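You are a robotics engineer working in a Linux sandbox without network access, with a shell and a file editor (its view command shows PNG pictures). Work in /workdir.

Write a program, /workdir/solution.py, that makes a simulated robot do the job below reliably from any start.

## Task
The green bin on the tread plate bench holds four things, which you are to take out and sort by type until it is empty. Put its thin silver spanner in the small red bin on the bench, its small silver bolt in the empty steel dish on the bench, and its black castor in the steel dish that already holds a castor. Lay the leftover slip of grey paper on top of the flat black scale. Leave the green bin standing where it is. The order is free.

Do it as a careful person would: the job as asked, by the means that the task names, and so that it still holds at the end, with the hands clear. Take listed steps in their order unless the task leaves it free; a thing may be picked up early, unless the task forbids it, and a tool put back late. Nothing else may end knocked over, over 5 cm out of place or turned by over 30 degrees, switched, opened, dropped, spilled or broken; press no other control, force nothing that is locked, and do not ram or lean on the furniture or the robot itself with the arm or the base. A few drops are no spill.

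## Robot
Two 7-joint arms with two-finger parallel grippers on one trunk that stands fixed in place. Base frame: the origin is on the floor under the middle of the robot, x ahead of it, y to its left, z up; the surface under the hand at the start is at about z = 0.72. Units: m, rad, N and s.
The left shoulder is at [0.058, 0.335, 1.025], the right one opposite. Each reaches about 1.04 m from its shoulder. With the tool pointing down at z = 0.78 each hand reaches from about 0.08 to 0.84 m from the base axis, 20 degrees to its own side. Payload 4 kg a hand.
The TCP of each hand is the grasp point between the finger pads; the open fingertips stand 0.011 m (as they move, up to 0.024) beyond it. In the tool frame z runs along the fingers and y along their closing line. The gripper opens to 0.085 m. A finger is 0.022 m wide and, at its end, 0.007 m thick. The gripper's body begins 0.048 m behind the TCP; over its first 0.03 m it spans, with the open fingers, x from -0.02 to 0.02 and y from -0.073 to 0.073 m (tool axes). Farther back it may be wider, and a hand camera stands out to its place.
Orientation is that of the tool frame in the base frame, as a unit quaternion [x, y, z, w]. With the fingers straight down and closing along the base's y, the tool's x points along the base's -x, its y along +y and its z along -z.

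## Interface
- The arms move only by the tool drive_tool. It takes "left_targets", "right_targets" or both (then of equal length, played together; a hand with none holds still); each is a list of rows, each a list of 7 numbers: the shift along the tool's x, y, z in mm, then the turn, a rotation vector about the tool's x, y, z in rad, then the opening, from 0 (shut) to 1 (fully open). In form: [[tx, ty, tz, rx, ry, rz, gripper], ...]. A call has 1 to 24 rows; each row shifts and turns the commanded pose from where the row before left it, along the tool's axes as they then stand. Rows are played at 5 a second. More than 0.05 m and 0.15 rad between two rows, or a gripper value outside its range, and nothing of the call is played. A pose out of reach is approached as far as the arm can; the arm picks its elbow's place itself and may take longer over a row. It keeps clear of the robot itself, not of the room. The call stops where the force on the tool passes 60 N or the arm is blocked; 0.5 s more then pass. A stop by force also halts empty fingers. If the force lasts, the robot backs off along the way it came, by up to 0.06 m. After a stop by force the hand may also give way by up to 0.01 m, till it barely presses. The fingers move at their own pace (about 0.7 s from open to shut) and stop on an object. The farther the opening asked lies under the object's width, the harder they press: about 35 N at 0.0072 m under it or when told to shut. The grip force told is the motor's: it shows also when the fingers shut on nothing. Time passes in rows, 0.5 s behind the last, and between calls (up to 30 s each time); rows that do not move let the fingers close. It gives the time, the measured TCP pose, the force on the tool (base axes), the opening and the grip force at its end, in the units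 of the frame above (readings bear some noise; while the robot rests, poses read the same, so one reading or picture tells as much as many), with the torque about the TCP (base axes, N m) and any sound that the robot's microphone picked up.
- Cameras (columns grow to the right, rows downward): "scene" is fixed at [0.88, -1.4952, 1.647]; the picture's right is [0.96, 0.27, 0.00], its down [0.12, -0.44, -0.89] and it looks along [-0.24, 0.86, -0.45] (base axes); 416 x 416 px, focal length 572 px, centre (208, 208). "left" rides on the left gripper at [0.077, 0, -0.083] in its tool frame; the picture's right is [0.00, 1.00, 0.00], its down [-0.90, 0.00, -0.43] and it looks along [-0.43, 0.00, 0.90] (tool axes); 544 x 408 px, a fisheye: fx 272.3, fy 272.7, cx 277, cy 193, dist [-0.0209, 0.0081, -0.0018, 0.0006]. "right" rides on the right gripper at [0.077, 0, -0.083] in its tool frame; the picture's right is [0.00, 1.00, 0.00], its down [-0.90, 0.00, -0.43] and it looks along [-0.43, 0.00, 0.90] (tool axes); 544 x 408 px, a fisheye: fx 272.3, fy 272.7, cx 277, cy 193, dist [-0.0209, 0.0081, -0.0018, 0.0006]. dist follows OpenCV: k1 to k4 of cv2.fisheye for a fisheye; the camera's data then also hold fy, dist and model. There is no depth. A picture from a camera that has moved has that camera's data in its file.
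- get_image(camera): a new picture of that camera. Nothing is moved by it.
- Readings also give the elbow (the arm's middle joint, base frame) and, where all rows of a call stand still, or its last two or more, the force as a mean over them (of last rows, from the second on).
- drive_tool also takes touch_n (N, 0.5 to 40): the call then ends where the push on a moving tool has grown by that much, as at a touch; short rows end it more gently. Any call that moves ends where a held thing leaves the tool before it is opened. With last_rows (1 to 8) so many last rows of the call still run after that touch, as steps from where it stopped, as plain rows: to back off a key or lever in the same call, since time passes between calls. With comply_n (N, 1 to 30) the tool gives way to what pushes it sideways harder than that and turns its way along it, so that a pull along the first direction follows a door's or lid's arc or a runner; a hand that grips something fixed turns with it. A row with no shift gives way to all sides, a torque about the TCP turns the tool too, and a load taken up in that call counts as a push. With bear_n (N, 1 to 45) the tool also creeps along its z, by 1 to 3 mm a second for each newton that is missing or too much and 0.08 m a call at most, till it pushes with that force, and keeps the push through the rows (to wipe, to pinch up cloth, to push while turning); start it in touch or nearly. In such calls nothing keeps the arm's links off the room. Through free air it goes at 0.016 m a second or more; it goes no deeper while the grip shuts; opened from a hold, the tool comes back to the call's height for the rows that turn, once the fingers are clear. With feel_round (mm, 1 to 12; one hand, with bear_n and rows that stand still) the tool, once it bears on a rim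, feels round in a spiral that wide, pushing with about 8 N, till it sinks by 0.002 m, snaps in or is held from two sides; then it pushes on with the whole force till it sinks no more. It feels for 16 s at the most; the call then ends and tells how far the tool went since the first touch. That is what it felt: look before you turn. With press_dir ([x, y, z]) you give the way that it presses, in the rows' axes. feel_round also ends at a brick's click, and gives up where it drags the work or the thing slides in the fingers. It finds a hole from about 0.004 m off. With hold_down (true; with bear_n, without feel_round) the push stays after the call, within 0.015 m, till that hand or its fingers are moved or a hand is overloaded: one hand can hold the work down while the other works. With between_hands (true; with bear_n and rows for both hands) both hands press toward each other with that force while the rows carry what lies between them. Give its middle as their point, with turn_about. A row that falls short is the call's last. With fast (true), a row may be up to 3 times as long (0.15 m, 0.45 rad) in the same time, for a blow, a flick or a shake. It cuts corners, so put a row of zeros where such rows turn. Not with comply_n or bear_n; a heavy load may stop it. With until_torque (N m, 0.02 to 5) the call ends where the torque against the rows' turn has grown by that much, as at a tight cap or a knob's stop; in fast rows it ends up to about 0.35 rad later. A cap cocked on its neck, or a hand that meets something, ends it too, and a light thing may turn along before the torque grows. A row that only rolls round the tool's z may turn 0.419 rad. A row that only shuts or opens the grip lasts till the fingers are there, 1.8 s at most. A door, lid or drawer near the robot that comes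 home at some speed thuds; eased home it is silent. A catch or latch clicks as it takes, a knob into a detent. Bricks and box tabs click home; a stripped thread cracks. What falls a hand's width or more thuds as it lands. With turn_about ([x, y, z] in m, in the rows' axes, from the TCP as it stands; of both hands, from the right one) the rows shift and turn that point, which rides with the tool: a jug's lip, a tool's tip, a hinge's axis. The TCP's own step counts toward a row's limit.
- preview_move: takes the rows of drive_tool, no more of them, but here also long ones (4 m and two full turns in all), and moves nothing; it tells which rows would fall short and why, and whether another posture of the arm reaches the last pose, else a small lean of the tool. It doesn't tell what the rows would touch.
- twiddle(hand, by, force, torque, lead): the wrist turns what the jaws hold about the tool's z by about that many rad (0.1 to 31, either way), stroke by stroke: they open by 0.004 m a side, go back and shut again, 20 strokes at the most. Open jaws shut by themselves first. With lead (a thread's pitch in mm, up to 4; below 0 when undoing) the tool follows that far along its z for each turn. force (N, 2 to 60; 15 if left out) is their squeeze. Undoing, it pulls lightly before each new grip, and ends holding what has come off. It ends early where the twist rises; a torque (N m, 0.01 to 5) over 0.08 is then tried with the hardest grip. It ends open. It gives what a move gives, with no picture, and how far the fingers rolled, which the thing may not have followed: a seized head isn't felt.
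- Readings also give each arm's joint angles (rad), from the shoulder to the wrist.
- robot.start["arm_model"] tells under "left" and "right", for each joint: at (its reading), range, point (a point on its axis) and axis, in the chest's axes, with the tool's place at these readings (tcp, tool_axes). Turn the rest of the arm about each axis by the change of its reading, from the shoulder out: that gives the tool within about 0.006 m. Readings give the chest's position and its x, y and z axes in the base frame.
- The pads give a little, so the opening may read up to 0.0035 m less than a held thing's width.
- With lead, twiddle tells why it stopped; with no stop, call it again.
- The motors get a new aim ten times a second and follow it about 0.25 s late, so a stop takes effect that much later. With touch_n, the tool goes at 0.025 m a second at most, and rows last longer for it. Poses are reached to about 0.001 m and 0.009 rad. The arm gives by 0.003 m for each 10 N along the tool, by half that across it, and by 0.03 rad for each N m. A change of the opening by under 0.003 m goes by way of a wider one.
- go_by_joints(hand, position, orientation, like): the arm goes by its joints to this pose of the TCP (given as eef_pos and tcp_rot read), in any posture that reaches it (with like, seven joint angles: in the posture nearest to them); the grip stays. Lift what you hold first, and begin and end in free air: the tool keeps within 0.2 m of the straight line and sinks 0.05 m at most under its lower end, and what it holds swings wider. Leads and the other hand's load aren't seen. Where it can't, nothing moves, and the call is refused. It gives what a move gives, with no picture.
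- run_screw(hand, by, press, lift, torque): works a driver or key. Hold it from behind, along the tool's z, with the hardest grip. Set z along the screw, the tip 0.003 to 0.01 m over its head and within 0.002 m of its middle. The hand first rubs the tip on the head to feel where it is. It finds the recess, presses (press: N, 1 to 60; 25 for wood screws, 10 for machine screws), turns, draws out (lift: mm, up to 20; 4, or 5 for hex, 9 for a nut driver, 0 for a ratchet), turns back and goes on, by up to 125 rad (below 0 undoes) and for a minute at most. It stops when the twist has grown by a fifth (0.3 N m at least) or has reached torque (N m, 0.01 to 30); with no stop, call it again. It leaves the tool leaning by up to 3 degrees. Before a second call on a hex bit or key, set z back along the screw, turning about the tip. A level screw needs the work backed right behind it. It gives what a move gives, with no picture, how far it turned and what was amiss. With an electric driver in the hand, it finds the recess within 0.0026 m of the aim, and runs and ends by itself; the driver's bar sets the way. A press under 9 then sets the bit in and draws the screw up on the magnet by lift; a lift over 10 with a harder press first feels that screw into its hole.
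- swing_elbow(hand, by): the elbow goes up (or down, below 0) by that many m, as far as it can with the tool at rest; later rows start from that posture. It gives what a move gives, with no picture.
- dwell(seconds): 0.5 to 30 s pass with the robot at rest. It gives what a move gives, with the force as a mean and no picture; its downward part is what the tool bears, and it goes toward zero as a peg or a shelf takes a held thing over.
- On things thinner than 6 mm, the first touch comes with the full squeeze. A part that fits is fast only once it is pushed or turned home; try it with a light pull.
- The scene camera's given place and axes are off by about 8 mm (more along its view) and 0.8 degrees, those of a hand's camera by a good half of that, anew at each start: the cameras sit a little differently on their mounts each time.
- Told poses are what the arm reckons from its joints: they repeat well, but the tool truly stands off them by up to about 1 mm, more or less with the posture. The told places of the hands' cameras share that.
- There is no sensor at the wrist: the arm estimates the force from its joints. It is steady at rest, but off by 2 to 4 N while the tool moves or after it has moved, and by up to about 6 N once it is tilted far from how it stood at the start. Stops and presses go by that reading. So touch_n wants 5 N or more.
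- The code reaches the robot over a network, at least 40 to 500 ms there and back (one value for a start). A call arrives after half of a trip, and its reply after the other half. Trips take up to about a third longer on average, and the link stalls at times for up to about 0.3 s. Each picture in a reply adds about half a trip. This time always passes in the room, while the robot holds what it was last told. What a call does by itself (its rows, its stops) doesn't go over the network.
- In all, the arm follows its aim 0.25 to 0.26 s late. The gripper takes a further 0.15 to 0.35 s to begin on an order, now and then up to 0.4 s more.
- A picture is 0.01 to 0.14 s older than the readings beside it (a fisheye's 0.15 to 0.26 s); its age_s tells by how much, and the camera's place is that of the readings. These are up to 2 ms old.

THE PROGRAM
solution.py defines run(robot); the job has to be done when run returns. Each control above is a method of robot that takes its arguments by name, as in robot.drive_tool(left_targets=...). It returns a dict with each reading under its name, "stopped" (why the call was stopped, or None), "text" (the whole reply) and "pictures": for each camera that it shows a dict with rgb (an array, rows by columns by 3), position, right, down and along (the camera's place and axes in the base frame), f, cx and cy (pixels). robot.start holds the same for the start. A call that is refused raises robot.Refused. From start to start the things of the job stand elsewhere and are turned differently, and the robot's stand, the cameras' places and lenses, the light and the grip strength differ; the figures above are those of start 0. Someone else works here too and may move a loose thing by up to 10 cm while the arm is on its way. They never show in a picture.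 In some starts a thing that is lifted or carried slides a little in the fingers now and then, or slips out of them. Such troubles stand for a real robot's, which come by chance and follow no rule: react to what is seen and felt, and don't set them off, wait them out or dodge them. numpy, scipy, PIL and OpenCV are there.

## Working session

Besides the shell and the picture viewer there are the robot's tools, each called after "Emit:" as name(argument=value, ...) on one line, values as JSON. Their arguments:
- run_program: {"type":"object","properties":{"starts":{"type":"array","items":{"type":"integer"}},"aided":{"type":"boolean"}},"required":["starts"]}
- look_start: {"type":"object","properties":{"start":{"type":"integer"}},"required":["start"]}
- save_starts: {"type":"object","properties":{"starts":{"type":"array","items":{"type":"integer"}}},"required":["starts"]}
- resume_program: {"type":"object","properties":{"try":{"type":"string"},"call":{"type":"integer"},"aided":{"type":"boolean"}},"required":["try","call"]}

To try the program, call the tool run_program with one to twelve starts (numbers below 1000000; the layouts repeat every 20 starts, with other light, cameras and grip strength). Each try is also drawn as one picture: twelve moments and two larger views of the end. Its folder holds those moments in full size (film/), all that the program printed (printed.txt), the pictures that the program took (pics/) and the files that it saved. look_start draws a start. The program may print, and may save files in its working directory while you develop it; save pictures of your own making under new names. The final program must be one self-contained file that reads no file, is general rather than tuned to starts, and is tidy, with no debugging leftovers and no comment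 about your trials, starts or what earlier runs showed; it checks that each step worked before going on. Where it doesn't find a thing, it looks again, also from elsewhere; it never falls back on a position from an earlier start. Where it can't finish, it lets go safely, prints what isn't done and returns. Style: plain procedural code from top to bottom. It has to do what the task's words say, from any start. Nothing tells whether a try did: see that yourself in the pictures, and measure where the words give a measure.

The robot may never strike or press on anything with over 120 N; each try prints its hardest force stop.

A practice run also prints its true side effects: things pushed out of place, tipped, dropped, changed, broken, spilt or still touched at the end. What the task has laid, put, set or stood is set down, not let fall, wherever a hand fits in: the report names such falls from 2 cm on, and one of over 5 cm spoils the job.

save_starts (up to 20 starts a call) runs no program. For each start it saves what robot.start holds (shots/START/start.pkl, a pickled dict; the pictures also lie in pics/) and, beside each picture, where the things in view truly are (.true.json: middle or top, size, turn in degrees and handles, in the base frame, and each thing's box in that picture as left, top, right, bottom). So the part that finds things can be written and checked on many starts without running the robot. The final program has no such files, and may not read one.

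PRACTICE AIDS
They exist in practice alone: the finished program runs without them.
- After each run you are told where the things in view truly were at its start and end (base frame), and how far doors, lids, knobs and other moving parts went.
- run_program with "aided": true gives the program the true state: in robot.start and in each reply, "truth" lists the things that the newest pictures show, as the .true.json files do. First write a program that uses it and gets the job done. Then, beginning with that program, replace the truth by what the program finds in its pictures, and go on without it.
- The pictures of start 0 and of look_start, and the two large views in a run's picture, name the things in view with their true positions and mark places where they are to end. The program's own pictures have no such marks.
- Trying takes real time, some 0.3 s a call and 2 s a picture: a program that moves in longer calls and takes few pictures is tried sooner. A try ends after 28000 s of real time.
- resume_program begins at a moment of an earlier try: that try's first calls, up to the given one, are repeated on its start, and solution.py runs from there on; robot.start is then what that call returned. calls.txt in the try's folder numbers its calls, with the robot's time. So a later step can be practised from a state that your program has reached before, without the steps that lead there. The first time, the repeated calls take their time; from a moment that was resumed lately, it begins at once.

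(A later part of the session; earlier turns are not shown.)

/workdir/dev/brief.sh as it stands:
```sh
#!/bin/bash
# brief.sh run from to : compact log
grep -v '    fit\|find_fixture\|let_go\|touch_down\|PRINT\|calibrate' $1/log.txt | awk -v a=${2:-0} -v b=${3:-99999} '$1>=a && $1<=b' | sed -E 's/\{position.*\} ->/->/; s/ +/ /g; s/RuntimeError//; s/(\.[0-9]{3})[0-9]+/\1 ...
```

Emit:
run_program(starts=[101,102,104,106,107,109,111,112,113,114], aided=true)

```text
start 101: the program ran to its end; ended at 531 s after 236 calls; force stops 0; side effects: none; picture: runs/025_start101/film.png
truly, at the start (base frame, m): bare castor middle [0.526, 0.051, 0.726], turned -89.0 degrees; steel parts dish middle [0.8, 0.32, 0.741], turned -90.0 degrees; spanner middle [0.6, 0.025, 0.728], turned -90.0 degrees; small red spares bin middle [0.581, -0.409, 0.77], turned -31.0 degrees; castor bolt middle [0.535, -0.026, 0.728], turned -90.0 degrees; steel parts dish middle [0.584, -0.187, 0.741], turned -78.0 degrees; paper scrap middle [0.555, 0.14, 0.724], its own corners [[0.563, 0.21, 0.724], [0.489, 0.116, 0.724], [0.548, 0.069, 0.724], [0.622, 0.164, 0.724]], 100% lying open; kitchen scale middle [0.551, 0.43, 0.729], turned -161.0 degrees; bare castor wheel middle [0.526, 0.037, 0.765], turned to -0.5 degrees (shut 0.0, open 360.0); bare castor fork middle [0.526, 0.046, 0.746], turned to -1.3 degrees (shut 0.0, open 360.0); large green spares bin middle [0.555, 0.07, 0.79], turned 0.0 degrees
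truly, at the end (base frame, m): bare castor middle [0.769, 0.323, 0.736], turned -96.0 degrees; steel parts dish middle [0.8, 0.32, 0.741], turned -90.0 degrees; spanner middle [0.588, -0.417, 0.728], turned -118.0 degrees; small red spares bin middle [0.581, -0.409, 0.77], turned -31.0 degrees; castor bolt middle [0.585, -0.189, 0.738], turned -91.0 degrees; steel parts dish middle [0.584, -0.187, 0.741], turned -78.0 degrees; paper scrap middle [0.548, 0.428, 0.742], its own corners [[0.495, 0.47, 0.738], [0.529, 0.368, 0.738], [0.6, 0.391, 0.738], [0.566, 0.494, 0.738]], 96% lying open; kitchen scale middle [0.551, 0.43, 0.729], turned -161.0 degrees; kitchen scale tare button middle [0.471, 0.493, 0.739], slid to -0.0 (shut 0.0, open 0.002); bagged castor middle [0.75, -0.422, 0.745], turned 90.0 degrees
truly, parts that move: bare castor wheel turns from 0 (shut) to 360 (open) degrees: -0.5 at the start, -1.7 to -0.5 on the way, -1.6 at the end; bare castor fork turns from 0 (shut) to 360 (open) degrees: -1.3 at the start, -1.3 to 1.4 on the way, 1 at the end; kitchen scale tare button slides from 0 (shut) to 2 (open) mm: -0 at the start, -0 to -0 on the way, -0 at the end; far brake castor wheel turns from 0 (shut) to 360 (open) degrees: 0.1 at the start, -1.1 to 0.1 on the way, -1.1 at the end; far brake castor fork turns from 0 (shut) to 360 (open) degrees: -12.6 at the start, -12.6 to -10.6 on the way, -10.6 at the end; far brake castor pedal turns from 0 (shut) to 24 (open) degrees: -0 at the start, -0 to -0 on the way, -0 at the end; castor wheel turns from 0 (shut) to 360 (open) degrees: -0.4 at the start, -0.4 to -0 on the way, -0 at the end; castor fork turns from 0 (shut) to 360 (open) degrees: -2.6 at the start, -2.6 to -2.6 on the way, -2.6 at the end

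start 102: the program ran to its end; ended at 870 s after 327 calls; force stops 0; side effects: none; picture: runs/025_start102/film.png
truly, at the start (base frame, m): bare castor middle [0.526, 0.101, 0.726], turned -89.0 degrees; steel parts dish middle [0.8, 0.37, 0.741], turned -90.0 degrees; spanner middle [0.6, 0.075, 0.728], turned -90.0 degrees; small red spares bin middle [0.58, -0.405, 0.77], turned 28.0 degrees; castor bolt middle [0.535, 0.024, 0.728], turned -90.0 degrees; steel parts dish middle [0.609, -0.182, 0.741], turned 93.0 degrees; paper scrap middle [0.555, 0.19, 0.724], its own corners [[0.563, 0.26, 0.724], [0.489, 0.166, 0.724], [0.548, 0.119, 0.724], [0.622, 0.214, 0.724]], 100% lying open; kitchen scale middle [0.535, 0.414, 0.729], turned 64.0 degrees; large green spares bin middle [0.555, 0.12, 0.79], turned 0.0 degrees; bare castor wheel middle [0.526, 0.087, 0.765], turned to -0.5 degrees (shut 0.0, open 360.0); bare castor fork middle [0.526, 0.096, 0.746], turned to -1.3 degrees (shut 0.0, open 360.0); kitchen scale tare button middle [0.636, 0.426, 0.739], slid to -0.0 (shut 0.0, open 0.002)
truly, at the end (base frame, m): bare castor middle [0.769, 0.373, 0.736], turned -97.0 degrees; steel parts dish middle [0.8, 0.37, 0.741], turned -90.0 degrees; spanner middle [0.581, -0.403, 0.728], turned 121.0 degrees; small red spares bin middle [0.58, -0.403, 0.77], turned 28.0 degrees; castor bolt middle [0.609, -0.183, 0.738], turned -92.0 degrees; steel parts dish middle [0.609, -0.182, 0.741], turned 93.0 degrees; paper scrap middle [0.529, 0.418, 0.742], its own corners [[0.461, 0.409, 0.738], [0.559, 0.363, 0.738], [0.591, 0.43, 0.739], [0.493, 0.477, 0.738]], 97% lying open; kitchen scale middle [0.535, 0.414, 0.729], turned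 64.0 degrees; kitchen scale tare button middle [0.636, 0.426, 0.739], slid to -0.0 (shut 0.0, open 0.002); large green spares bin middle [0.556, 0.121, 0.79], turned 0.0 degrees; bare castor wheel middle [0.768, 0.359, 0.775], turned to -0.9 degrees (shut 0.0, open 360.0); bagged castor middle [0.75, -0.372, 0.745], turned 90.0 degrees
truly, parts that move: bare castor wheel turns from 0 (shut) to 360 (open) degrees: -0.5 at the start, -0.9 to -0.5 on the way, -0.9 at the end; bare castor fork turns from 0 (shut) to 360 (open) degrees: -1.3 at the start, -1.7 to 3.1 on the way, 3 at the end; kitchen scale tare button slides from 0 (shut) to 2 (open) mm: -0 at the start, -0 to -0 on the way, -0 at the end; far brake castor wheel turns from 0 (shut) to 360 (open) degrees: 0.1 at the start, -1.6 to 0.1 on the way, -1.6 at the end; far brake castor pedal turns from 0 (shut) to 24 (open) degrees: -0 at the start, -0 to -0 on the way, -0 at the end; far brake castor fork turns from 0 (shut) to 360 (open) degrees: -12.6 at the start, -12.6 to -9.5 on the way, -9.5 at the end; castor wheel turns from 0 (shut) to 360 (open) degrees: -0.4 at the start, -0.4 to -0.4 on the way, -0.4 at the end; castor fork turns from 0 (shut) to 360 (open) degrees: -2.6 at the start, -2.6 to -2.6 on the way, -2.6 at the end

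start 104: the program ran to its end; ended at 875 s after 350 calls; force stops 0; side effects: none; picture: runs/025_start104/film.png
truly, at the start (base frame, m): bare castor middle [0.476, 0.051, 0.726], turned -89.0 degrees; steel parts dish middle [0.75, 0.32, 0.741], turned -90.0 degrees; spanner middle [0.55, 0.025, 0.728], turned -90.0 degrees; small red spares bin middle [0.504, -0.413, 0.77], turned -100.0 degrees; castor bolt middle [0.485, -0.026, 0.728], turned -90.0 degrees; steel parts dish middle [0.52, -0.17, 0.741], turned -90.0 degrees; paper scrap middle [0.505, 0.14, 0.724], its own corners [[0.513, 0.21, 0.724], [0.439, 0.116, 0.724], [0.498, 0.069, 0.724], [0.572, 0.164, 0.724]], 100% lying open; kitchen scale middle [0.504, 0.402, 0.729], turned 118.0 degrees; bare castor wheel middle [0.476, 0.037, 0.765], turned to -0.5 degrees (shut 0.0, open 360.0); frontmost empty polythene bag of the heap middle [0.758, -0.107, 0.777]; bare castor fork middle [0.476, 0.046, 0.746], turned to -1.3 degrees (shut 0.0, open 360.0); full polythene bag middle [0.721, -0.189, 0.74]; full polythene bag middle [0.714, -0.061, 0.74]; large green spares bin middle [0.505, 0.07, 0.79], turned 0.0 degrees; castor fork middle [0.713, -0.065, 0.74], turned to -1.2 degrees (shut 0.0, open 360.0); bagged castor middle [0.71, -0.045, 0.745], turned -5.0 degrees
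truly, at the end (base frame, m): bare castor middle [0.72, 0.322, 0.736], turned -93.0 degrees; steel parts dish middle [0.75, 0.32, 0.741], turned -90.0 degrees; spanner middle [0.496, -0.416, 0.736], turned -9.0 degrees; small red spares bin middle [0.503, -0.417, 0.77], turned -99.0 degrees; castor bolt middle [0.522, -0.172, 0.738], turned -93.0 degrees; steel parts dish middle [0.521, -0.171, 0.741], turned -88.0 degrees; paper scrap middle [0.502, 0.403, 0.742], its own corners [[0.534, 0.463, 0.738], [0.44, 0.411, 0.738], [0.476, 0.345, 0.738], [0.57, 0.397, 0.738]], 96% lying open; kitchen scale middle [0.504, 0.402, 0.729], turned 118.0 degrees; kitchen scale tare button middle [0.554, 0.491, 0.739], slid to -0.0 (shut 0.0, open 0.002); bagged castor middle [0.7, -0.422, 0.745], turned 90.0 degrees; bare castor wheel middle [0.719, 0.308, 0.775], turned to -3.2 degrees (shut 0.0, open 360.0); full polythene bag middle [0.713, -0.418, 0.74]; castor fork middle [0.719, -0.417, 0.74], turned to -1.5 degrees (shut 0.0, open 360.0); castor wheel middle [0.696, -0.317, 0.736], turned to -0.4 degrees (shut 0.0, open 360.0); bare castor fork middle [0.72, 0.317, 0.756], turned to 2.2 degrees (shut 0.0, open 360.0); castor fork middle [0.714, -0.308, 0.74], turned to -2.6 degrees (shut 0.0, open 360.0)
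truly, parts that move: bare castor wheel turns from 0 (shut) to 360 (open) degrees: -0.5 at the start, -3.2 to -0.5 on the way, -3.2 at the end; bare castor fork turns from 0 (shut) to 360 (open) degrees: -1.3 at the start, -1.3 to 2.2 on the way, 2.2 at the end; castor fork turns from 0 (shut) to 360 (open) degrees: -1.2 at the start, -2.6 to -1.2 on the way, -1.2 at the end; kitchen scale tare button slides from 0 (shut) to 2 (open) mm: -0 at the start, -0 to -0 on the way, -0 at the end; castor fork turns from 0 (shut) to 360 (open) degrees: -1.5 at the start, -1.5 to -1.5 on the way, -1.5 at the end; castor wheel turns from 0 (shut) to 360 (open) degrees: -0.4 at the start, -0.4 to -0.4 on the way, -0.4 at the end; castor fork turns from 0 (shut) to 360 (open) degrees: -2.6 at the start, -2.6 to -2.6 on the way, -2.6 at the end; castor wheel turns from 0 (shut) to 360 (open) degrees: -0.1 at the start, -0.1 to -0.1 on the way, -0.1 at the end

start 106: the program ran to its end; ended at 1239 s after 521 calls; force stops 0; side effects: none; picture: runs/025_start106/film.png
truly, at the start (base frame, m): bare castor middle [0.526, 0.101, 0.726], turned -89.0 degrees; steel parts dish middle [0.8, 0.37, 0.741], turned -90.0 degrees; spanner middle [0.6, 0.075, 0.728], turned -90.0 degrees; small red spares bin middle [0.581, -0.385, 0.77], turned -5.0 degrees; castor bolt middle [0.535, 0.024, 0.728], turned -90.0 degrees; steel parts dish middle [0.499, -0.141, 0.741], turned 7.0 degrees; paper scrap middle [0.555, 0.19, 0.724], its own corners [[0.563, 0.26, 0.724], [0.489, 0.166, 0.724], [0.548, 0.12, 0.724], [0.622, 0.214, 0.724]], 100% lying open; kitchen scale middle [0.531, 0.452, 0.729], turned -136.0 degrees; large green spares bin middle [0.555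, 0.12, 0.79], turned 0.0 degrees; kitchen scale tare button middle [0.432, 0.476, 0.739], slid to -0.0 (shut 0.0, open 0.002); bare castor wheel middle [0.526, 0.087, 0.765], turned to -0.5 degrees (shut 0.0, open 360.0); bare castor fork middle [0.526, 0.096, 0.746], turned to -1.3 degrees (shut 0.0, open 360.0)
truly, at the end (base frame, m): bare castor middle [0.769, 0.373, 0.736], turned -95.0 degrees; steel parts dish middle [0.8, 0.37, 0.741], turned -90.0 degrees; spanner middle [0.591, -0.388, 0.728], turned 75.0 degrees; small red spares bin middle [0.582, -0.385, 0.77], turned -5.0 degrees; castor bolt middle [0.584, -0.193, 0.738], turned -97.0 degrees; steel parts dish middle [0.584, -0.192, 0.741], turned 10.0 degrees; paper scrap middle [0.535, 0.443, 0.742], its own corners [[0.469, 0.457, 0.738], [0.545, 0.381, 0.738], [0.598, 0.433, 0.741], [0.522, 0.51, 0.738]], 95% lying open; kitchen scale middle [0.531, 0.452, 0.729], turned -136.0 degrees; kitchen scale tare button middle [0.432, 0.476, 0.739], slid to -0.0 (shut 0.0, open 0.002); large green spares bin middle [0.555, 0.12, 0.79], turned 0.0 degrees; bare castor wheel middle [0.768, 0.359, 0.775], turned to -1.5 degrees (shut 0.0, open 360.0); bagged castor middle [0.75, -0.372, 0.745], turned 90.0 degrees
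truly, parts that move: kitchen scale tare button slides from 0 (shut) to 2 (open) mm: -0 at the start, -0 to -0 on the way, -0 at the end; bare castor wheel turns from 0 (shut) to 360 (open) degrees: -0.5 at the start, -1.5 to -0.5 on the way, -1.5 at the end; bare castor fork turns from 0 (shut) to 360 (open) degrees: -1.3 at the start, -3.4 to -0.6 on the way, -0.6 at the end; far brake castor wheel turns from 0 (shut) to 360 (open) degrees: 0.1 at the start, -0.7 to 0.2 on the way, -0.7 at the end; far brake castor pedal turns from 0 (shut) to 24 (open) degrees: -0 at the start, -0 to -0 on the way, -0 at the end; far brake castor fork turns from 0 (shut) to 360 (open) degrees: -12.6 at the start, -12.6 to -9.9 on the way, -10.7 at the end; castor wheel turns from 0 (shut) to 360 (open) degrees: -0.1 at the start, -0.4 to 0.2 on the way, 0 at the end; castor fork turns from 0 (shut) to 360 (open) degrees: -2.6 at the start, -2.8 to -2.6 on the way, -2.8 at the end

start 107: the program ran to its end; ended at 549 s after 228 calls; force stops 0; side effects: none; picture: runs/025_start107/film.png
truly, at the start (base frame, m): bare castor middle [0.526, 0.001, 0.726], turned -89.0 degrees; steel parts dish middle [0.8, 0.27, 0.741], turned -90.0 degrees; spanner middle [0.6, -0.025, 0.728], turned -90.0 degrees; small red spares bin middle [0.506, -0.455, 0.77], turned -11.0 degrees; castor bolt middle [0.535, -0.076, 0.728], turned -90.0 degrees; steel parts dish middle [0.57, -0.22, 0.741], turned -90.0 degrees; paper scrap middle [0.555, 0.09, 0.724], its own corners [[0.563, 0.16, 0.724], [0.489, 0.066, 0.724], [0.548, 0.019, 0.724], [0.622, 0.114, 0.724]], 100% lying open; kitchen scale middle [0.53, 0.359, 0.729], turned 162.0 degrees; large green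 spares bin middle [0.555, 0.02, 0.79], turned 0.0 degrees; bare castor wheel middle [0.526, -0.013, 0.765], turned to -0.5 degrees (shut 0.0, open 360.0); bare castor fork middle [0.526, -0.004, 0.746], turned to -1.3 degrees (shut 0.0, open 360.0); kitchen scale tare button middle [0.505, 0.458, 0.739], slid to -0.0 (shut 0.0, open 0.002)
truly, at the end (base frame, m): bare castor middle [0.769, 0.272, 0.736], turned -95.0 degrees; steel parts dish middle [0.8, 0.27, 0.741], turned -90.0 degrees; spanner middle [0.512, -0.432, 0.728], turned -65.0 degrees; small red spares bin middle [0.506, -0.455, 0.77], turned -11.0 degrees; castor bolt middle [0.57, -0.22, 0.738], turned -89.0 degrees; steel parts dish middle [0.57, -0.22, 0.741], turned -90.0 degrees; paper scrap middle [0.526, 0.35, 0.742], its own corners [[0.509, 0.416, 0.738], [0.475, 0.315, 0.739], [0.545, 0.289, 0.741], [0.58, 0.393, 0.738]], 96% lying open; kitchen scale middle [0.53, 0.359, 0.729], turned 162.0 degrees; kitchen scale tare button middle [0.505, 0.458, 0.739], slid to -0.0 (shut 0.0, open 0.002); bagged castor middle [0.75, -0.472, 0.745], turned 90.0 degrees
truly, parts that move: bare castor wheel turns from 0 (shut) to 360 (open) degrees: -0.5 at the start, -1.1 to -0.5 on the way, -1.1 at the end; bare castor fork turns from 0 (shut) to 360 (open) degrees: -1.3 at the start, -4.4 to 0.1 on the way, 0.1 at the end; kitchen scale tare button slides from 0 (shut) to 2 (open) mm: -0 at the start, -0 to -0 on the way, -0 at the end; far brake castor wheel turns from 0 (shut) to 360 (open) degrees: 0.1 at the start, -1.7 to 0.2 on the way, -1.7 at the end; far brake castor fork turns from 0 (shut) to 360 (open) degrees: -12.6 at the start, -13.4 to -11.9 on the way, -11.9 at the end; far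 brake castor pedal turns from 0 (shut) to 24 (open) degrees: -0 at the start, -0 to -0 on the way, -0 at the end; castor wheel turns from 0 (shut) to 360 (open) degrees: -0.1 at the start, -0.4 to -0 on the way, -0 at the end; castor wheel turns from 0 (shut) to 360 (open) degrees: -0.4 at the start, -0.4 to -0.4 on the way, -0.4 at the end

start 109: the program ran to its end; ended at 628 s after 270 calls; force stops 0; side effects: none; picture: runs/025_start109/film.png
truly, at the start (base frame, m): bare castor middle [0.476, 0.051, 0.726], turned -89.0 degrees; steel parts dish middle [0.75, 0.32, 0.741], turned -90.0 degrees; spanner middle [0.55, 0.025, 0.728], turned -90.0 degrees; small red spares bin middle [0.478, -0.425, 0.77], turned -130.0 degrees; steel parts dish middle [0.537, -0.203, 0.741], turned 175.0 degrees; paper scrap middle [0.505, 0.14, 0.724], its own corners [[0.513, 0.21, 0.724], [0.439, 0.116, 0.724], [0.498, 0.069, 0.724], [0.572, 0.164, 0.724]], 100% lying open; kitchen scale middle [0.496, 0.36, 0.729], turned -13.0 degrees; kitchen scale tare button middle [0.53, 0.264, 0.739], slid to -0.0 (shut 0.0, open 0.002); large green spares bin middle [0.505, 0.07, 0.79], turned 0.0 degrees; bare castor wheel middle [0.476, 0.037, 0.765], turned to -0.5 degrees (shut 0.0, open 360.0); bare castor fork middle [0.476, 0.046, 0.746], turned to -1.3 degrees (shut 0.0, open 360.0); far brake castor wheel middle [0.747, 0.306, 0.775], turned to 0.1 degrees (shut 0.0, open 360.0); far brake castor fork middle [0.749, 0.315, 0.756], turned to -12.6 degrees (shut 0.0, open 360.0); far brake castor pedal middle [0.743, 0.286, 0.746], turned to -0.0 degrees (shut 0.0, open 24.0); far brake castor middle [0.75, 0.32, 0.736], turned -90.0 degrees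; castor wheel middle [0.72, 0.078, 0.736], turned to -0.1 degrees (shut 0.0, open 360.0)
truly, at the end (base frame, m): bare castor middle [0.72, 0.322, 0.736], turned -91.0 degrees; steel parts dish middle [0.75, 0.32, 0.741], turned -90.0 degrees; spanner middle [0.457, -0.408, 0.737], turned 178.0 degrees; small red spares bin middle [0.477, -0.425, 0.77], turned -130.0 degrees; castor bolt middle [0.537, -0.204, 0.738], turned -93.0 degrees; steel parts dish middle [0.537, -0.203, 0.741], turned 175.0 degrees; paper scrap middle [0.497, 0.366, 0.742], its own corners [[0.473, 0.43, 0.738], [0.449, 0.325, 0.738], [0.522, 0.308, 0.738], [0.546, 0.413, 0.738]], 96% lying open; kitchen scale middle [0.496, 0.36, 0.729], turned -13.0 degrees; kitchen scale tare button middle [0.53, 0.264, 0.739], slid to -0.0 (shut 0.0, open 0.002); bagged castor middle [0.7, -0.422, 0.745], turned 90.0 degrees; bare castor wheel middle [0.719, 0.308, 0.775], turned to -1.1 degrees (shut 0.0, open 360.0); full polythene bag middle [0.713, -0.418, 0.74]; castor fork middle [0.719, -0.417, 0.74], turned to -1.5 degrees (shut 0.0, open 360.0); castor wheel middle [0.696, -0.317, 0.736], turned to -0.4 degrees (shut 0.0, open 360.0); bare castor fork middle [0.72, 0.317, 0.756], turned to -3.9 degrees (shut 0.0, open 360.0); castor fork middle [0.714, -0.308, 0.74], turned to -2.6 degrees (shut 0.0, open 360.0)
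truly, parts that move: kitchen scale tare button slides from 0 (shut) to 2 (open) mm: -0 at the start, -0 to -0 on the way, -0 at the end; bare castor wheel turns from 0 (shut) to 360 (open) degrees: -0.5 at the start, -3.8 to -0.5 on the way, -1.1 at the end; bare castor fork turns from 0 (shut) to 360 (open) degrees: -1.3 at the start, -3.9 to -1.3 on the way, -3.9 at the end; far brake castor wheel turns from 0 (shut) to 360 (open) degrees: 0.1 at the start, 0.1 to 0.3 on the way, 0.3 at the end; far brake castor fork turns from 0 (shut) to 360 (open) degrees: -12.6 at the start, -13.6 to -12.4 on the way, -13.6 at the end; far brake castor pedal turns from 0 (shut) to 24 (open) degrees: -0 at the start, -0 to -0 on the way, -0 at the end; castor wheel turns from 0 (shut) to 360 (open) degrees: -0.1 at the start, -0.4 to -0 on the way, -0.4 at the end; castor fork turns from 0 (shut) to 360 (open) degrees: -1.5 at the start, -1.5 to -1.5 on the way, -1.5 at the end

start 111: the program ran to its end; ended at 643 s after 241 calls; force stops 0; side effects: none; picture: runs/025_start111/film.png
truly, at the start (base frame, m): bare castor middle [0.526, 0.051, 0.726], turned -89.0 degrees; steel parts dish middle [0.8, 0.32, 0.741], turned -90.0 degrees; spanner middle [0.6, 0.025, 0.728], turned -90.0 degrees; small red spares bin middle [0.525, -0.344, 0.77], turned -86.0 degrees; steel parts dish middle [0.57, -0.17, 0.741], turned -90.0 degrees; paper scrap middle [0.555, 0.14, 0.724], its own corners [[0.563, 0.21, 0.724], [0.489, 0.116, 0.724], [0.548, 0.069, 0.724], [0.622, 0.164, 0.724]], 100% lying open; kitchen scale middle [0.576, 0.433, 0.729], turned 178.0 degrees; kitchen scale tare button middle [0.524, 0.521, 0.739], slid to -0.0 (shut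 0.0, open 0.002); bare castor wheel middle [0.526, 0.037, 0.765], turned to -0.5 degrees (shut 0.0, open 360.0); large green spares bin middle [0.555, 0.07, 0.79], turned 0.0 degrees; far brake castor wheel middle [0.797, 0.306, 0.775], turned to 0.1 degrees (shut 0.0, open 360.0); far brake castor fork middle [0.799, 0.315, 0.756], turned to -12.6 degrees (shut 0.0, open 360.0); bare castor fork middle [0.526, 0.046, 0.746], turned to -1.3 degrees (shut 0.0, open 360.0); far brake castor pedal middle [0.793, 0.286, 0.746], turned to -0.0 degrees (shut 0.0, open 24.0); far brake castor middle [0.8, 0.32, 0.736], turned -90.0 degrees
truly, at the end (base frame, m): bare castor middle [0.77, 0.322, 0.736], turned -94.0 degrees; steel parts dish middle [0.8, 0.32, 0.741], turned -90.0 degrees; spanner middle [0.512, -0.333, 0.728], turned -154.0 degrees; small red spares bin middle [0.525, -0.344, 0.77], turned -86.0 degrees; castor bolt middle [0.57, -0.17, 0.738], turned -97.0 degrees; steel parts dish middle [0.57, -0.17, 0.741], turned -90.0 degrees; paper scrap middle [0.576, 0.436, 0.742], its own corners [[0.541, 0.495, 0.738], [0.537, 0.388, 0.738], [0.612, 0.384, 0.738], [0.616, 0.492, 0.738]], 96% lying open; kitchen scale middle [0.576, 0.433, 0.729], turned 178.0 degrees; kitchen scale tare button middle [0.524, 0.521, 0.739], slid to -0.0 (shut 0.0, open 0.002); bagged castor middle [0.75, -0.422, 0.745], turned 90.0 degrees
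truly, parts that move: kitchen scale tare button slides from 0 (shut) to 2 (open) mm: -0 at the start, -0 to -0 on the way, -0 at the end; bare castor wheel turns from 0 (shut) to 360 (open) degrees: -0.5 at the start, -1.3 to -0.5 on the way, -1.3 at the end; far brake castor wheel turns from 0 (shut) to 360 (open) degrees: 0.1 at the start, -0.9 to 0.1 on the way, -0.9 at the end; far brake castor fork turns from 0 (shut) to 360 (open) degrees: -12.6 at the start, -12.6 to -9.4 on the way, -9.4 at the end; bare castor fork turns from 0 (shut) to 360 (open) degrees: -1.3 at the start, -1.8 to -1.2 on the way, -1.2 at the end; far brake castor pedal turns from 0 (shut) to 24 (open) degrees: -0 at the start, -0 to -0 on the way, -0 at the end; castor wheel turns from 0 (shut) to 360 (open) degrees: -0.1 at the start, -0.4 to -0 on the way, -0.1 at the end; castor fork turns from 0 (shut) to 360 (open) degrees: -2.6 at the start, -2.6 to -2.6 on the way, -2.6 at the end

start 112: the program ran to its end; ended at 1454 s after 596 calls; force stops 0; side effects: dish was pushed out of place; picture: runs/025_start112/film.png
truly, at the start (base frame, m): bare castor middle [0.526, 0.001, 0.726], turned -89.0 degrees; steel parts dish middle [0.8, 0.27, 0.741], turned -90.0 degrees; spanner middle [0.6, -0.025, 0.728], turned -90.0 degrees; small red spares bin middle [0.566, -0.413, 0.77], turned -103.0 degrees; castor bolt middle [0.535, -0.076, 0.728], turned -90.0 degrees; steel parts dish middle [0.496, -0.233, 0.741], turned -175.0 degrees; paper scrap middle [0.555, 0.09, 0.724], its own corners [[0.563, 0.16, 0.724], [0.489, 0.066, 0.724], [0.548, 0.019, 0.724], [0.622, 0.114, 0.724]], 100% lying open; kitchen scale middle [0.549, 0.332, 0.729], turned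 28.0 degrees; bare castor wheel middle [0.526, -0.013, 0.765], turned to -0.5 degrees (shut 0.0, open 360.0); bare castor fork middle [0.526, -0.004, 0.746], turned to -1.3 degrees (shut 0.0, open 360.0); large green spares bin middle [0.555, 0.02, 0.79], turned 0.0 degrees; frontmost empty polythene bag of the heap middle [0.808, -0.157, 0.777]; full polythene bag middle [0.771, -0.239, 0.74]; full polythene bag middle [0.764, -0.111, 0.74]; bagged castor middle [0.76, -0.095, 0.745], turned -5.0 degrees; castor fork middle [0.763, -0.115, 0.74], turned to -1.2 degrees (shut 0.0, open 360.0)
truly, at the end (base frame, m): bare castor middle [0.77, 0.27, 0.736], turned -88.0 degrees; steel parts dish middle [0.8, 0.27, 0.741], turned -90.0 degrees; spanner middle [0.563, -0.412, 0.728], turned 163.0 degrees; small red spares bin middle [0.566, -0.414, 0.77], turned -103.0 degrees; steel parts dish middle [0.592, -0.034, 0.745], turned -26.0 degrees; paper scrap middle [0.552, 0.331, 0.741], its own corners [[0.492, 0.364, 0.738], [0.542, 0.268, 0.738], [0.609, 0.302, 0.739], [0.559, 0.398, 0.738]], 95% lying open; kitchen scale middle [0.549, 0.332, 0.729], turned 28.0 degrees; kitchen scale tare button middle [0.638, 0.282, 0.739], slid to -0.0 (shut 0.0, open 0.002); bagged castor middle [0.75, -0.472, 0.745], turned 90.0 degrees
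truly, parts that move: bare castor wheel turns from 0 (shut) to 360 (open) degrees: -0.5 at the start, -3.1 to -0.5 on the way, -3.1 at the end; bare castor fork turns from 0 (shut) to 360 (open) degrees: -1.3 at the start, -2.8 to -1.3 on the way, -2.6 at the end; castor fork turns from 0 (shut) to 360 (open) degrees: -1.2 at the start, -1.9 to -1.2 on the way, -1.2 at the end; kitchen scale tare button slides from 0 (shut) to 2 (open) mm: -0 at the start, -0 to -0 on the way, -0 at the end; far brake castor wheel turns from 0 (shut) to 360 (open) degrees: 0.1 at the start, -1.9 to 0.1 on the way, -1.9 at the end; far brake castor fork turns from 0 (shut) to 360 (open) degrees: -12.6 at the start, -12.7 to -11.3 on the way, -11.3 at the end; far brake castor pedal turns from 0 (shut) to 24 (open) degrees: -0 at the start, -0 to -0 on the way, -0 at the end; castor wheel turns from 0 (shut) to 360 (open) degrees: -0.4 at the start, -0.4 to -0.4 on the way, -0.4 at the end

start 113: the program ran to its end; ended at 613 s after 263 calls; force stops 0; side effects: none; picture: runs/025_start113/film.png
truly, at the start (base frame, m): bare castor middle [0.476, 0.101, 0.726], turned -89.0 degrees; steel parts dish middle [0.75, 0.37, 0.741], turned -90.0 degrees; spanner middle [0.55, 0.075, 0.728], turned -90.0 degrees; small red spares bin middle [0.512, -0.354, 0.77], turned -167.0 degrees; castor bolt middle [0.485, 0.024, 0.728], turned -90.0 degrees; steel parts dish middle [0.462, -0.122, 0.741], turned 3.0 degrees; paper scrap middle [0.505, 0.19, 0.724], its own corners [[0.513, 0.26, 0.724], [0.439, 0.166, 0.724], [0.498, 0.12, 0.724], [0.572, 0.214, 0.724]], 100% lying open; kitchen scale middle [0.529, 0.499, 0.729], turned 106.0 degrees; bare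 castor wheel middle [0.476, 0.087, 0.765], turned to -0.5 degrees (shut 0.0, open 360.0); large green spares bin middle [0.505, 0.12, 0.79], turned 0.0 degrees; bare castor fork middle [0.476, 0.096, 0.746], turned to -1.3 degrees (shut 0.0, open 360.0); full polythene bag middle [0.721, -0.139, 0.74]; castor wheel middle [0.726, -0.149, 0.736], turned to -0.0 degrees (shut 0.0, open 360.0); frontmost empty polythene bag of the heap middle [0.758, -0.057, 0.777]; full polythene bag middle [0.714, -0.01, 0.74]; castor fork middle [0.713, -0.015, 0.74], turned to -1.2 degrees (shut 0.0, open 360.0)
truly, at the end (base frame, m): bare castor middle [0.719, 0.37, 0.736], turned -91.0 degrees; steel parts dish middle [0.75, 0.37, 0.741], turned -90.0 degrees; spanner middle [0.516, -0.36, 0.728], turned -74.0 degrees; small red spares bin middle [0.517, -0.368, 0.77], turned -172.0 degrees; castor bolt middle [0.46, -0.123, 0.738], turned -87.0 degrees; steel parts dish middle [0.462, -0.122, 0.741], turned 3.0 degrees; paper scrap middle [0.526, 0.498, 0.743], its own corners [[0.57, 0.55, 0.738], [0.467, 0.52, 0.738], [0.488, 0.448, 0.738], [0.591, 0.478, 0.738]], 96% lying open; kitchen scale middle [0.529, 0.499, 0.729], turned 107.0 degrees; kitchen scale tare button middle [0.596, 0.576, 0.739], slid to -0.0 (shut 0.0, open 0.002); bare castor wheel middle [0.719, 0.356, 0.775], turned to -0.6 degrees (shut 0.0, open 360.0); bagged castor middle [0.7, -0.372, 0.745], turned 90.0 degrees; bare castor fork middle [0.719, 0.365, 0.756], turned to -1.3 degrees (shut 0.0, open 360.0); large green spares bin middle [0.505, 0.12, 0.79], turned 0.0 degrees; near brake castor middle [0.667, -0.617, 0.745], turned 30.0 degrees; full polythene bag middle [0.713, -0.368, 0.74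]; castor fork middle [0.72, -0.367, 0.74], turned to -1.5 degrees (shut 0.0, open 360.0)
truly, parts that move: bare castor wheel turns from 0 (shut) to 360 (open) degrees: -0.5 at the start, -0.9 to -0.5 on the way, -0.6 at the end; bare castor fork turns from 0 (shut) to 360 (open) degrees: -1.3 at the start, -3.6 to -1.3 on the way, -1.3 at the end; castor wheel turns from 0 (shut) to 360 (open) degrees: -0 at the start, -0.1 to 0.1 on the way, 0.1 at the end; castor fork turns from 0 (shut) to 360 (open) degrees: -1.2 at the start, -2.6 to -1.2 on the way, -1.5 at the end; kitchen scale tare button slides from 0 (shut) to 2 (open) mm: -0 at the start, -0 to -0 on the way, -0 at the end; far brake castor wheel turns from 0 (shut) to 360 (open) degrees: 0.1 at the start, 0.1 to 0.2 on the way, 0.2 at the end; near brake castor fork turns from 0 (shut) to 360 (open) degrees: -12.6 at the start, -12.6 to -12.6 on the way, -12.6 at the end; far brake castor pedal turns from 0 (shut) to 24 (open) degrees: -0 at the start, -0 to -0 on the way, -0 at the end

start 114: the program ran to its end; ended at 852 s after 324 calls; force stops 0; side effects: none; picture: runs/025_start114/film.png
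truly, at the start (base frame, m): bare castor middle [0.476, 0.051, 0.726], turned -89.0 degrees; steel parts dish middle [0.75, 0.32, 0.741], turned -90.0 degrees; spanner middle [0.55, 0.025, 0.728], turned -90.0 degrees; small red spares bin middle [0.504, -0.383, 0.77], turned 115.0 degrees; steel parts dish middle [0.474, -0.183, 0.741], turned 175.0 degrees; paper scrap middle [0.505, 0.14, 0.724], its own corners [[0.513, 0.21, 0.724], [0.439, 0.116, 0.724], [0.498, 0.069, 0.724], [0.572, 0.164, 0.724]], 100% lying open; kitchen scale middle [0.521, 0.428, 0.729], turned 58.0 degrees; large green spares bin middle [0.505, 0.07, 0.79], turned 0.0 degrees; bare castor wheel middle [0.476, 0.037, 0.765], turned to -0.5 degrees (shut 0.0, open 360.0); kitchen scale tare button middle [0.623, 0.428, 0.739], slid to -0.0 (shut 0.0, open 0.002); bare castor fork middle [0.476, 0.046, 0.746], turned to -1.3 degrees (shut 0.0, open 360.0); far brake castor wheel middle [0.747, 0.306, 0.775], turned to 0.1 degrees (shut 0.0, open 360.0); far brake castor fork middle [0.749, 0.315, 0.756], turned to -12.6 degrees (shut 0.0, open 360.0); far brake castor pedal middle [0.743, 0.286, 0.746], turned to -0.0 degrees (shut 0.0, open 24.0); far brake castor middle [0.75, 0.32, 0.736], turned -90.0 degrees; castor wheel middle [0.72, 0.078, 0.736], turned to -0.1 degrees (shut 0.0, open 360.0)
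truly, at the end (base frame, m): bare castor middle [0.719, 0.322, 0.736], turned -94.0 degrees; steel parts dish middle [0.75, 0.32, 0.741], turned -90.0 degrees; spanner middle [0.505, -0.385, 0.728], turned -167.0 degrees; small red spares bin middle [0.508, -0.387, 0.77], turned 117.0 degrees; castor bolt middle [0.474, -0.185, 0.738], turned -90.0 degrees; steel parts dish middle [0.474, -0.183, 0.741], turned 175.0 degrees; paper scrap middle [0.505, 0.439, 0.742], its own corners [[0.437, 0.439, 0.738], [0.528, 0.38, 0.738], [0.568, 0.443, 0.738], [0.478, 0.501, 0.738]], 96% lying open; kitchen scale middle [0.521, 0.428, 0.729], turned 58.0 degrees; kitchen scale tare button middle [0.623, 0.428, 0.739], slid to -0.0 (shut 0.0, open 0.002); bagged castor middle [0.7, -0.422, 0.745], turned 90.0 degrees; bare castor wheel middle [0.718, 0.308, 0.775], turned to -2.5 degrees (shut 0.0, open 360.0); full polythene bag middle [0.713, -0.418, 0.74]; castor fork middle [0.719, -0.417, 0.74], turned to -1.5 degrees (shut 0.0, open 360.0); castor wheel middle [0.696, -0.317, 0.736], turned to -0.4 degrees (shut 0.0, open 360.0); bare castor fork middle [0.719, 0.317, 0.756], turned to -0.9 degrees (shut 0.0, open 360.0); castor fork middle [0.714, -0.308, 0.74], turned to -2.6 degrees (shut 0.0, open 360.0)
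truly, parts that move: bare castor wheel turns from 0 (shut) to 360 (open) degrees: -0.5 at the start, -2.6 to -0.5 on the way, -2.5 at the end; kitchen scale tare button slides from 0 (shut) to 2 (open) mm: -0 at the start, -0 to -0 on the way, -0 at the end; bare castor fork turns from 0 (shut) to 360 (open) degrees: -1.3 at the start, -2 to -0.6 on the way, -0.9 at the end; far brake castor wheel turns from 0 (shut) to 360 (open) degrees: 0.1 at the start, 0.1 to 0.1 on the way, 0.1 at the end; far brake castor fork turns from 0 (shut) to 360 (open) degrees: -12.6 at the start, -12.6 to -11.8 on the way, -11.8 at the end; far brake castor pedal turns from 0 (shut) to 24 (open) degrees: -0 at the start, -0 to -0 on the way, -0 at the end; castor wheel turns from 0 (shut) to 360 (open) degrees: -0.1 at the start, -0.4 to -0 on the way, -0.4 at the end; castor fork turns from 0 (shut) to 360 (open) degrees: -1.5 at the start, -1.5 to -1.5 on the way, -1.5 at the end
```

```bash
cd /workdir && cat dev/drops.sh && dev/drops.sh runs/025_start112 | cut -c1-220
```

```text
#!/bin/bash
for r in "$@"; do echo "== $r"; dev/brief.sh $r | awk '/sort_out paper/{on=1;next} /sort_out spanner/{on=0} on' | grep -v "locate\|carry\|deliver\|take ->\|EVENT" | sed -E 's/find_thing spanner -> //; s/, spanner, / /; s/plan_grasp spanner/ G/; s/ gap.*//; s/DROPPED spanner tcp/DROP/; s/TRUE/T/; s/0\.([0-9])/.\1/g; s/\[ /[/g; s/ 0\. \]/]/' | cut -c1-150; done
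== runs/025_start112
 43.4 (.762 [.598 -.023 .724 4.701]) T [.6, -.025, .728] yaw -9.0 tilt 1
 43.4  G {[.569 -.025 .749 ] o.084 [-91. 0. -0.]}
 461.7 DROP [.556 -.411 .878]
 478.2 (.746 [.563 -.414 .821 4.622 .008]) T [.564, -.416, .824] yaw -95.0 tilt 1
 478.2  G {[.563 -.417 .846] o.033 [85. 0. -0.]}
 51.6 DROP [.567 -.295 .877]
 528.3 (.625 [.595 -.182 .72 2.658]) T [.595, -.182, .724] yaw 153.0 tilt 179
 528.3  G {[.609 -.201 .745] o.053 [152. 14. 26.]}
 573.1 DROP [.556 -.409 .926 ]
 589.2 (.650 [.518 -.403 .751 2.264 -.297]) T [.521, -.409, .754] yaw 13.0 tilt 21
 589.2  G {[.517 -.402 .777] o.033 [130. 13. 11.]}
 621.6 DROP [.566 -.255 .877]
 64.5 (.616 [.559 -.182 .757 5.629 .393]) T [.561, -.183, .759] yaw -38.0 tilt 32
 64.5  G {[.555 -.174 .788] o.033 [145. 11. 32.]}
 675.3 DROP [.564 -.412 .887]
 76.9 (.431 [.598 -.317 .776 1.987 .817]) T [.597, -.312, .78] yaw 113.0 tilt 137 MOVED partsF 221mm 149deg MOVED greenT 
 76.9  G {[.589 -.296 .790] o.033 [114. -34. -15.]}
 786.6 measure [5.737 -0. -.984] now [.552 -.41 .901] T [.553, -.409, .915] yaw 166.0 tilt 167
 813.3 (.730 [.563 -.412 .724 2.852]) T [.563, -.412, .728] yaw 163.0 tilt 179
```

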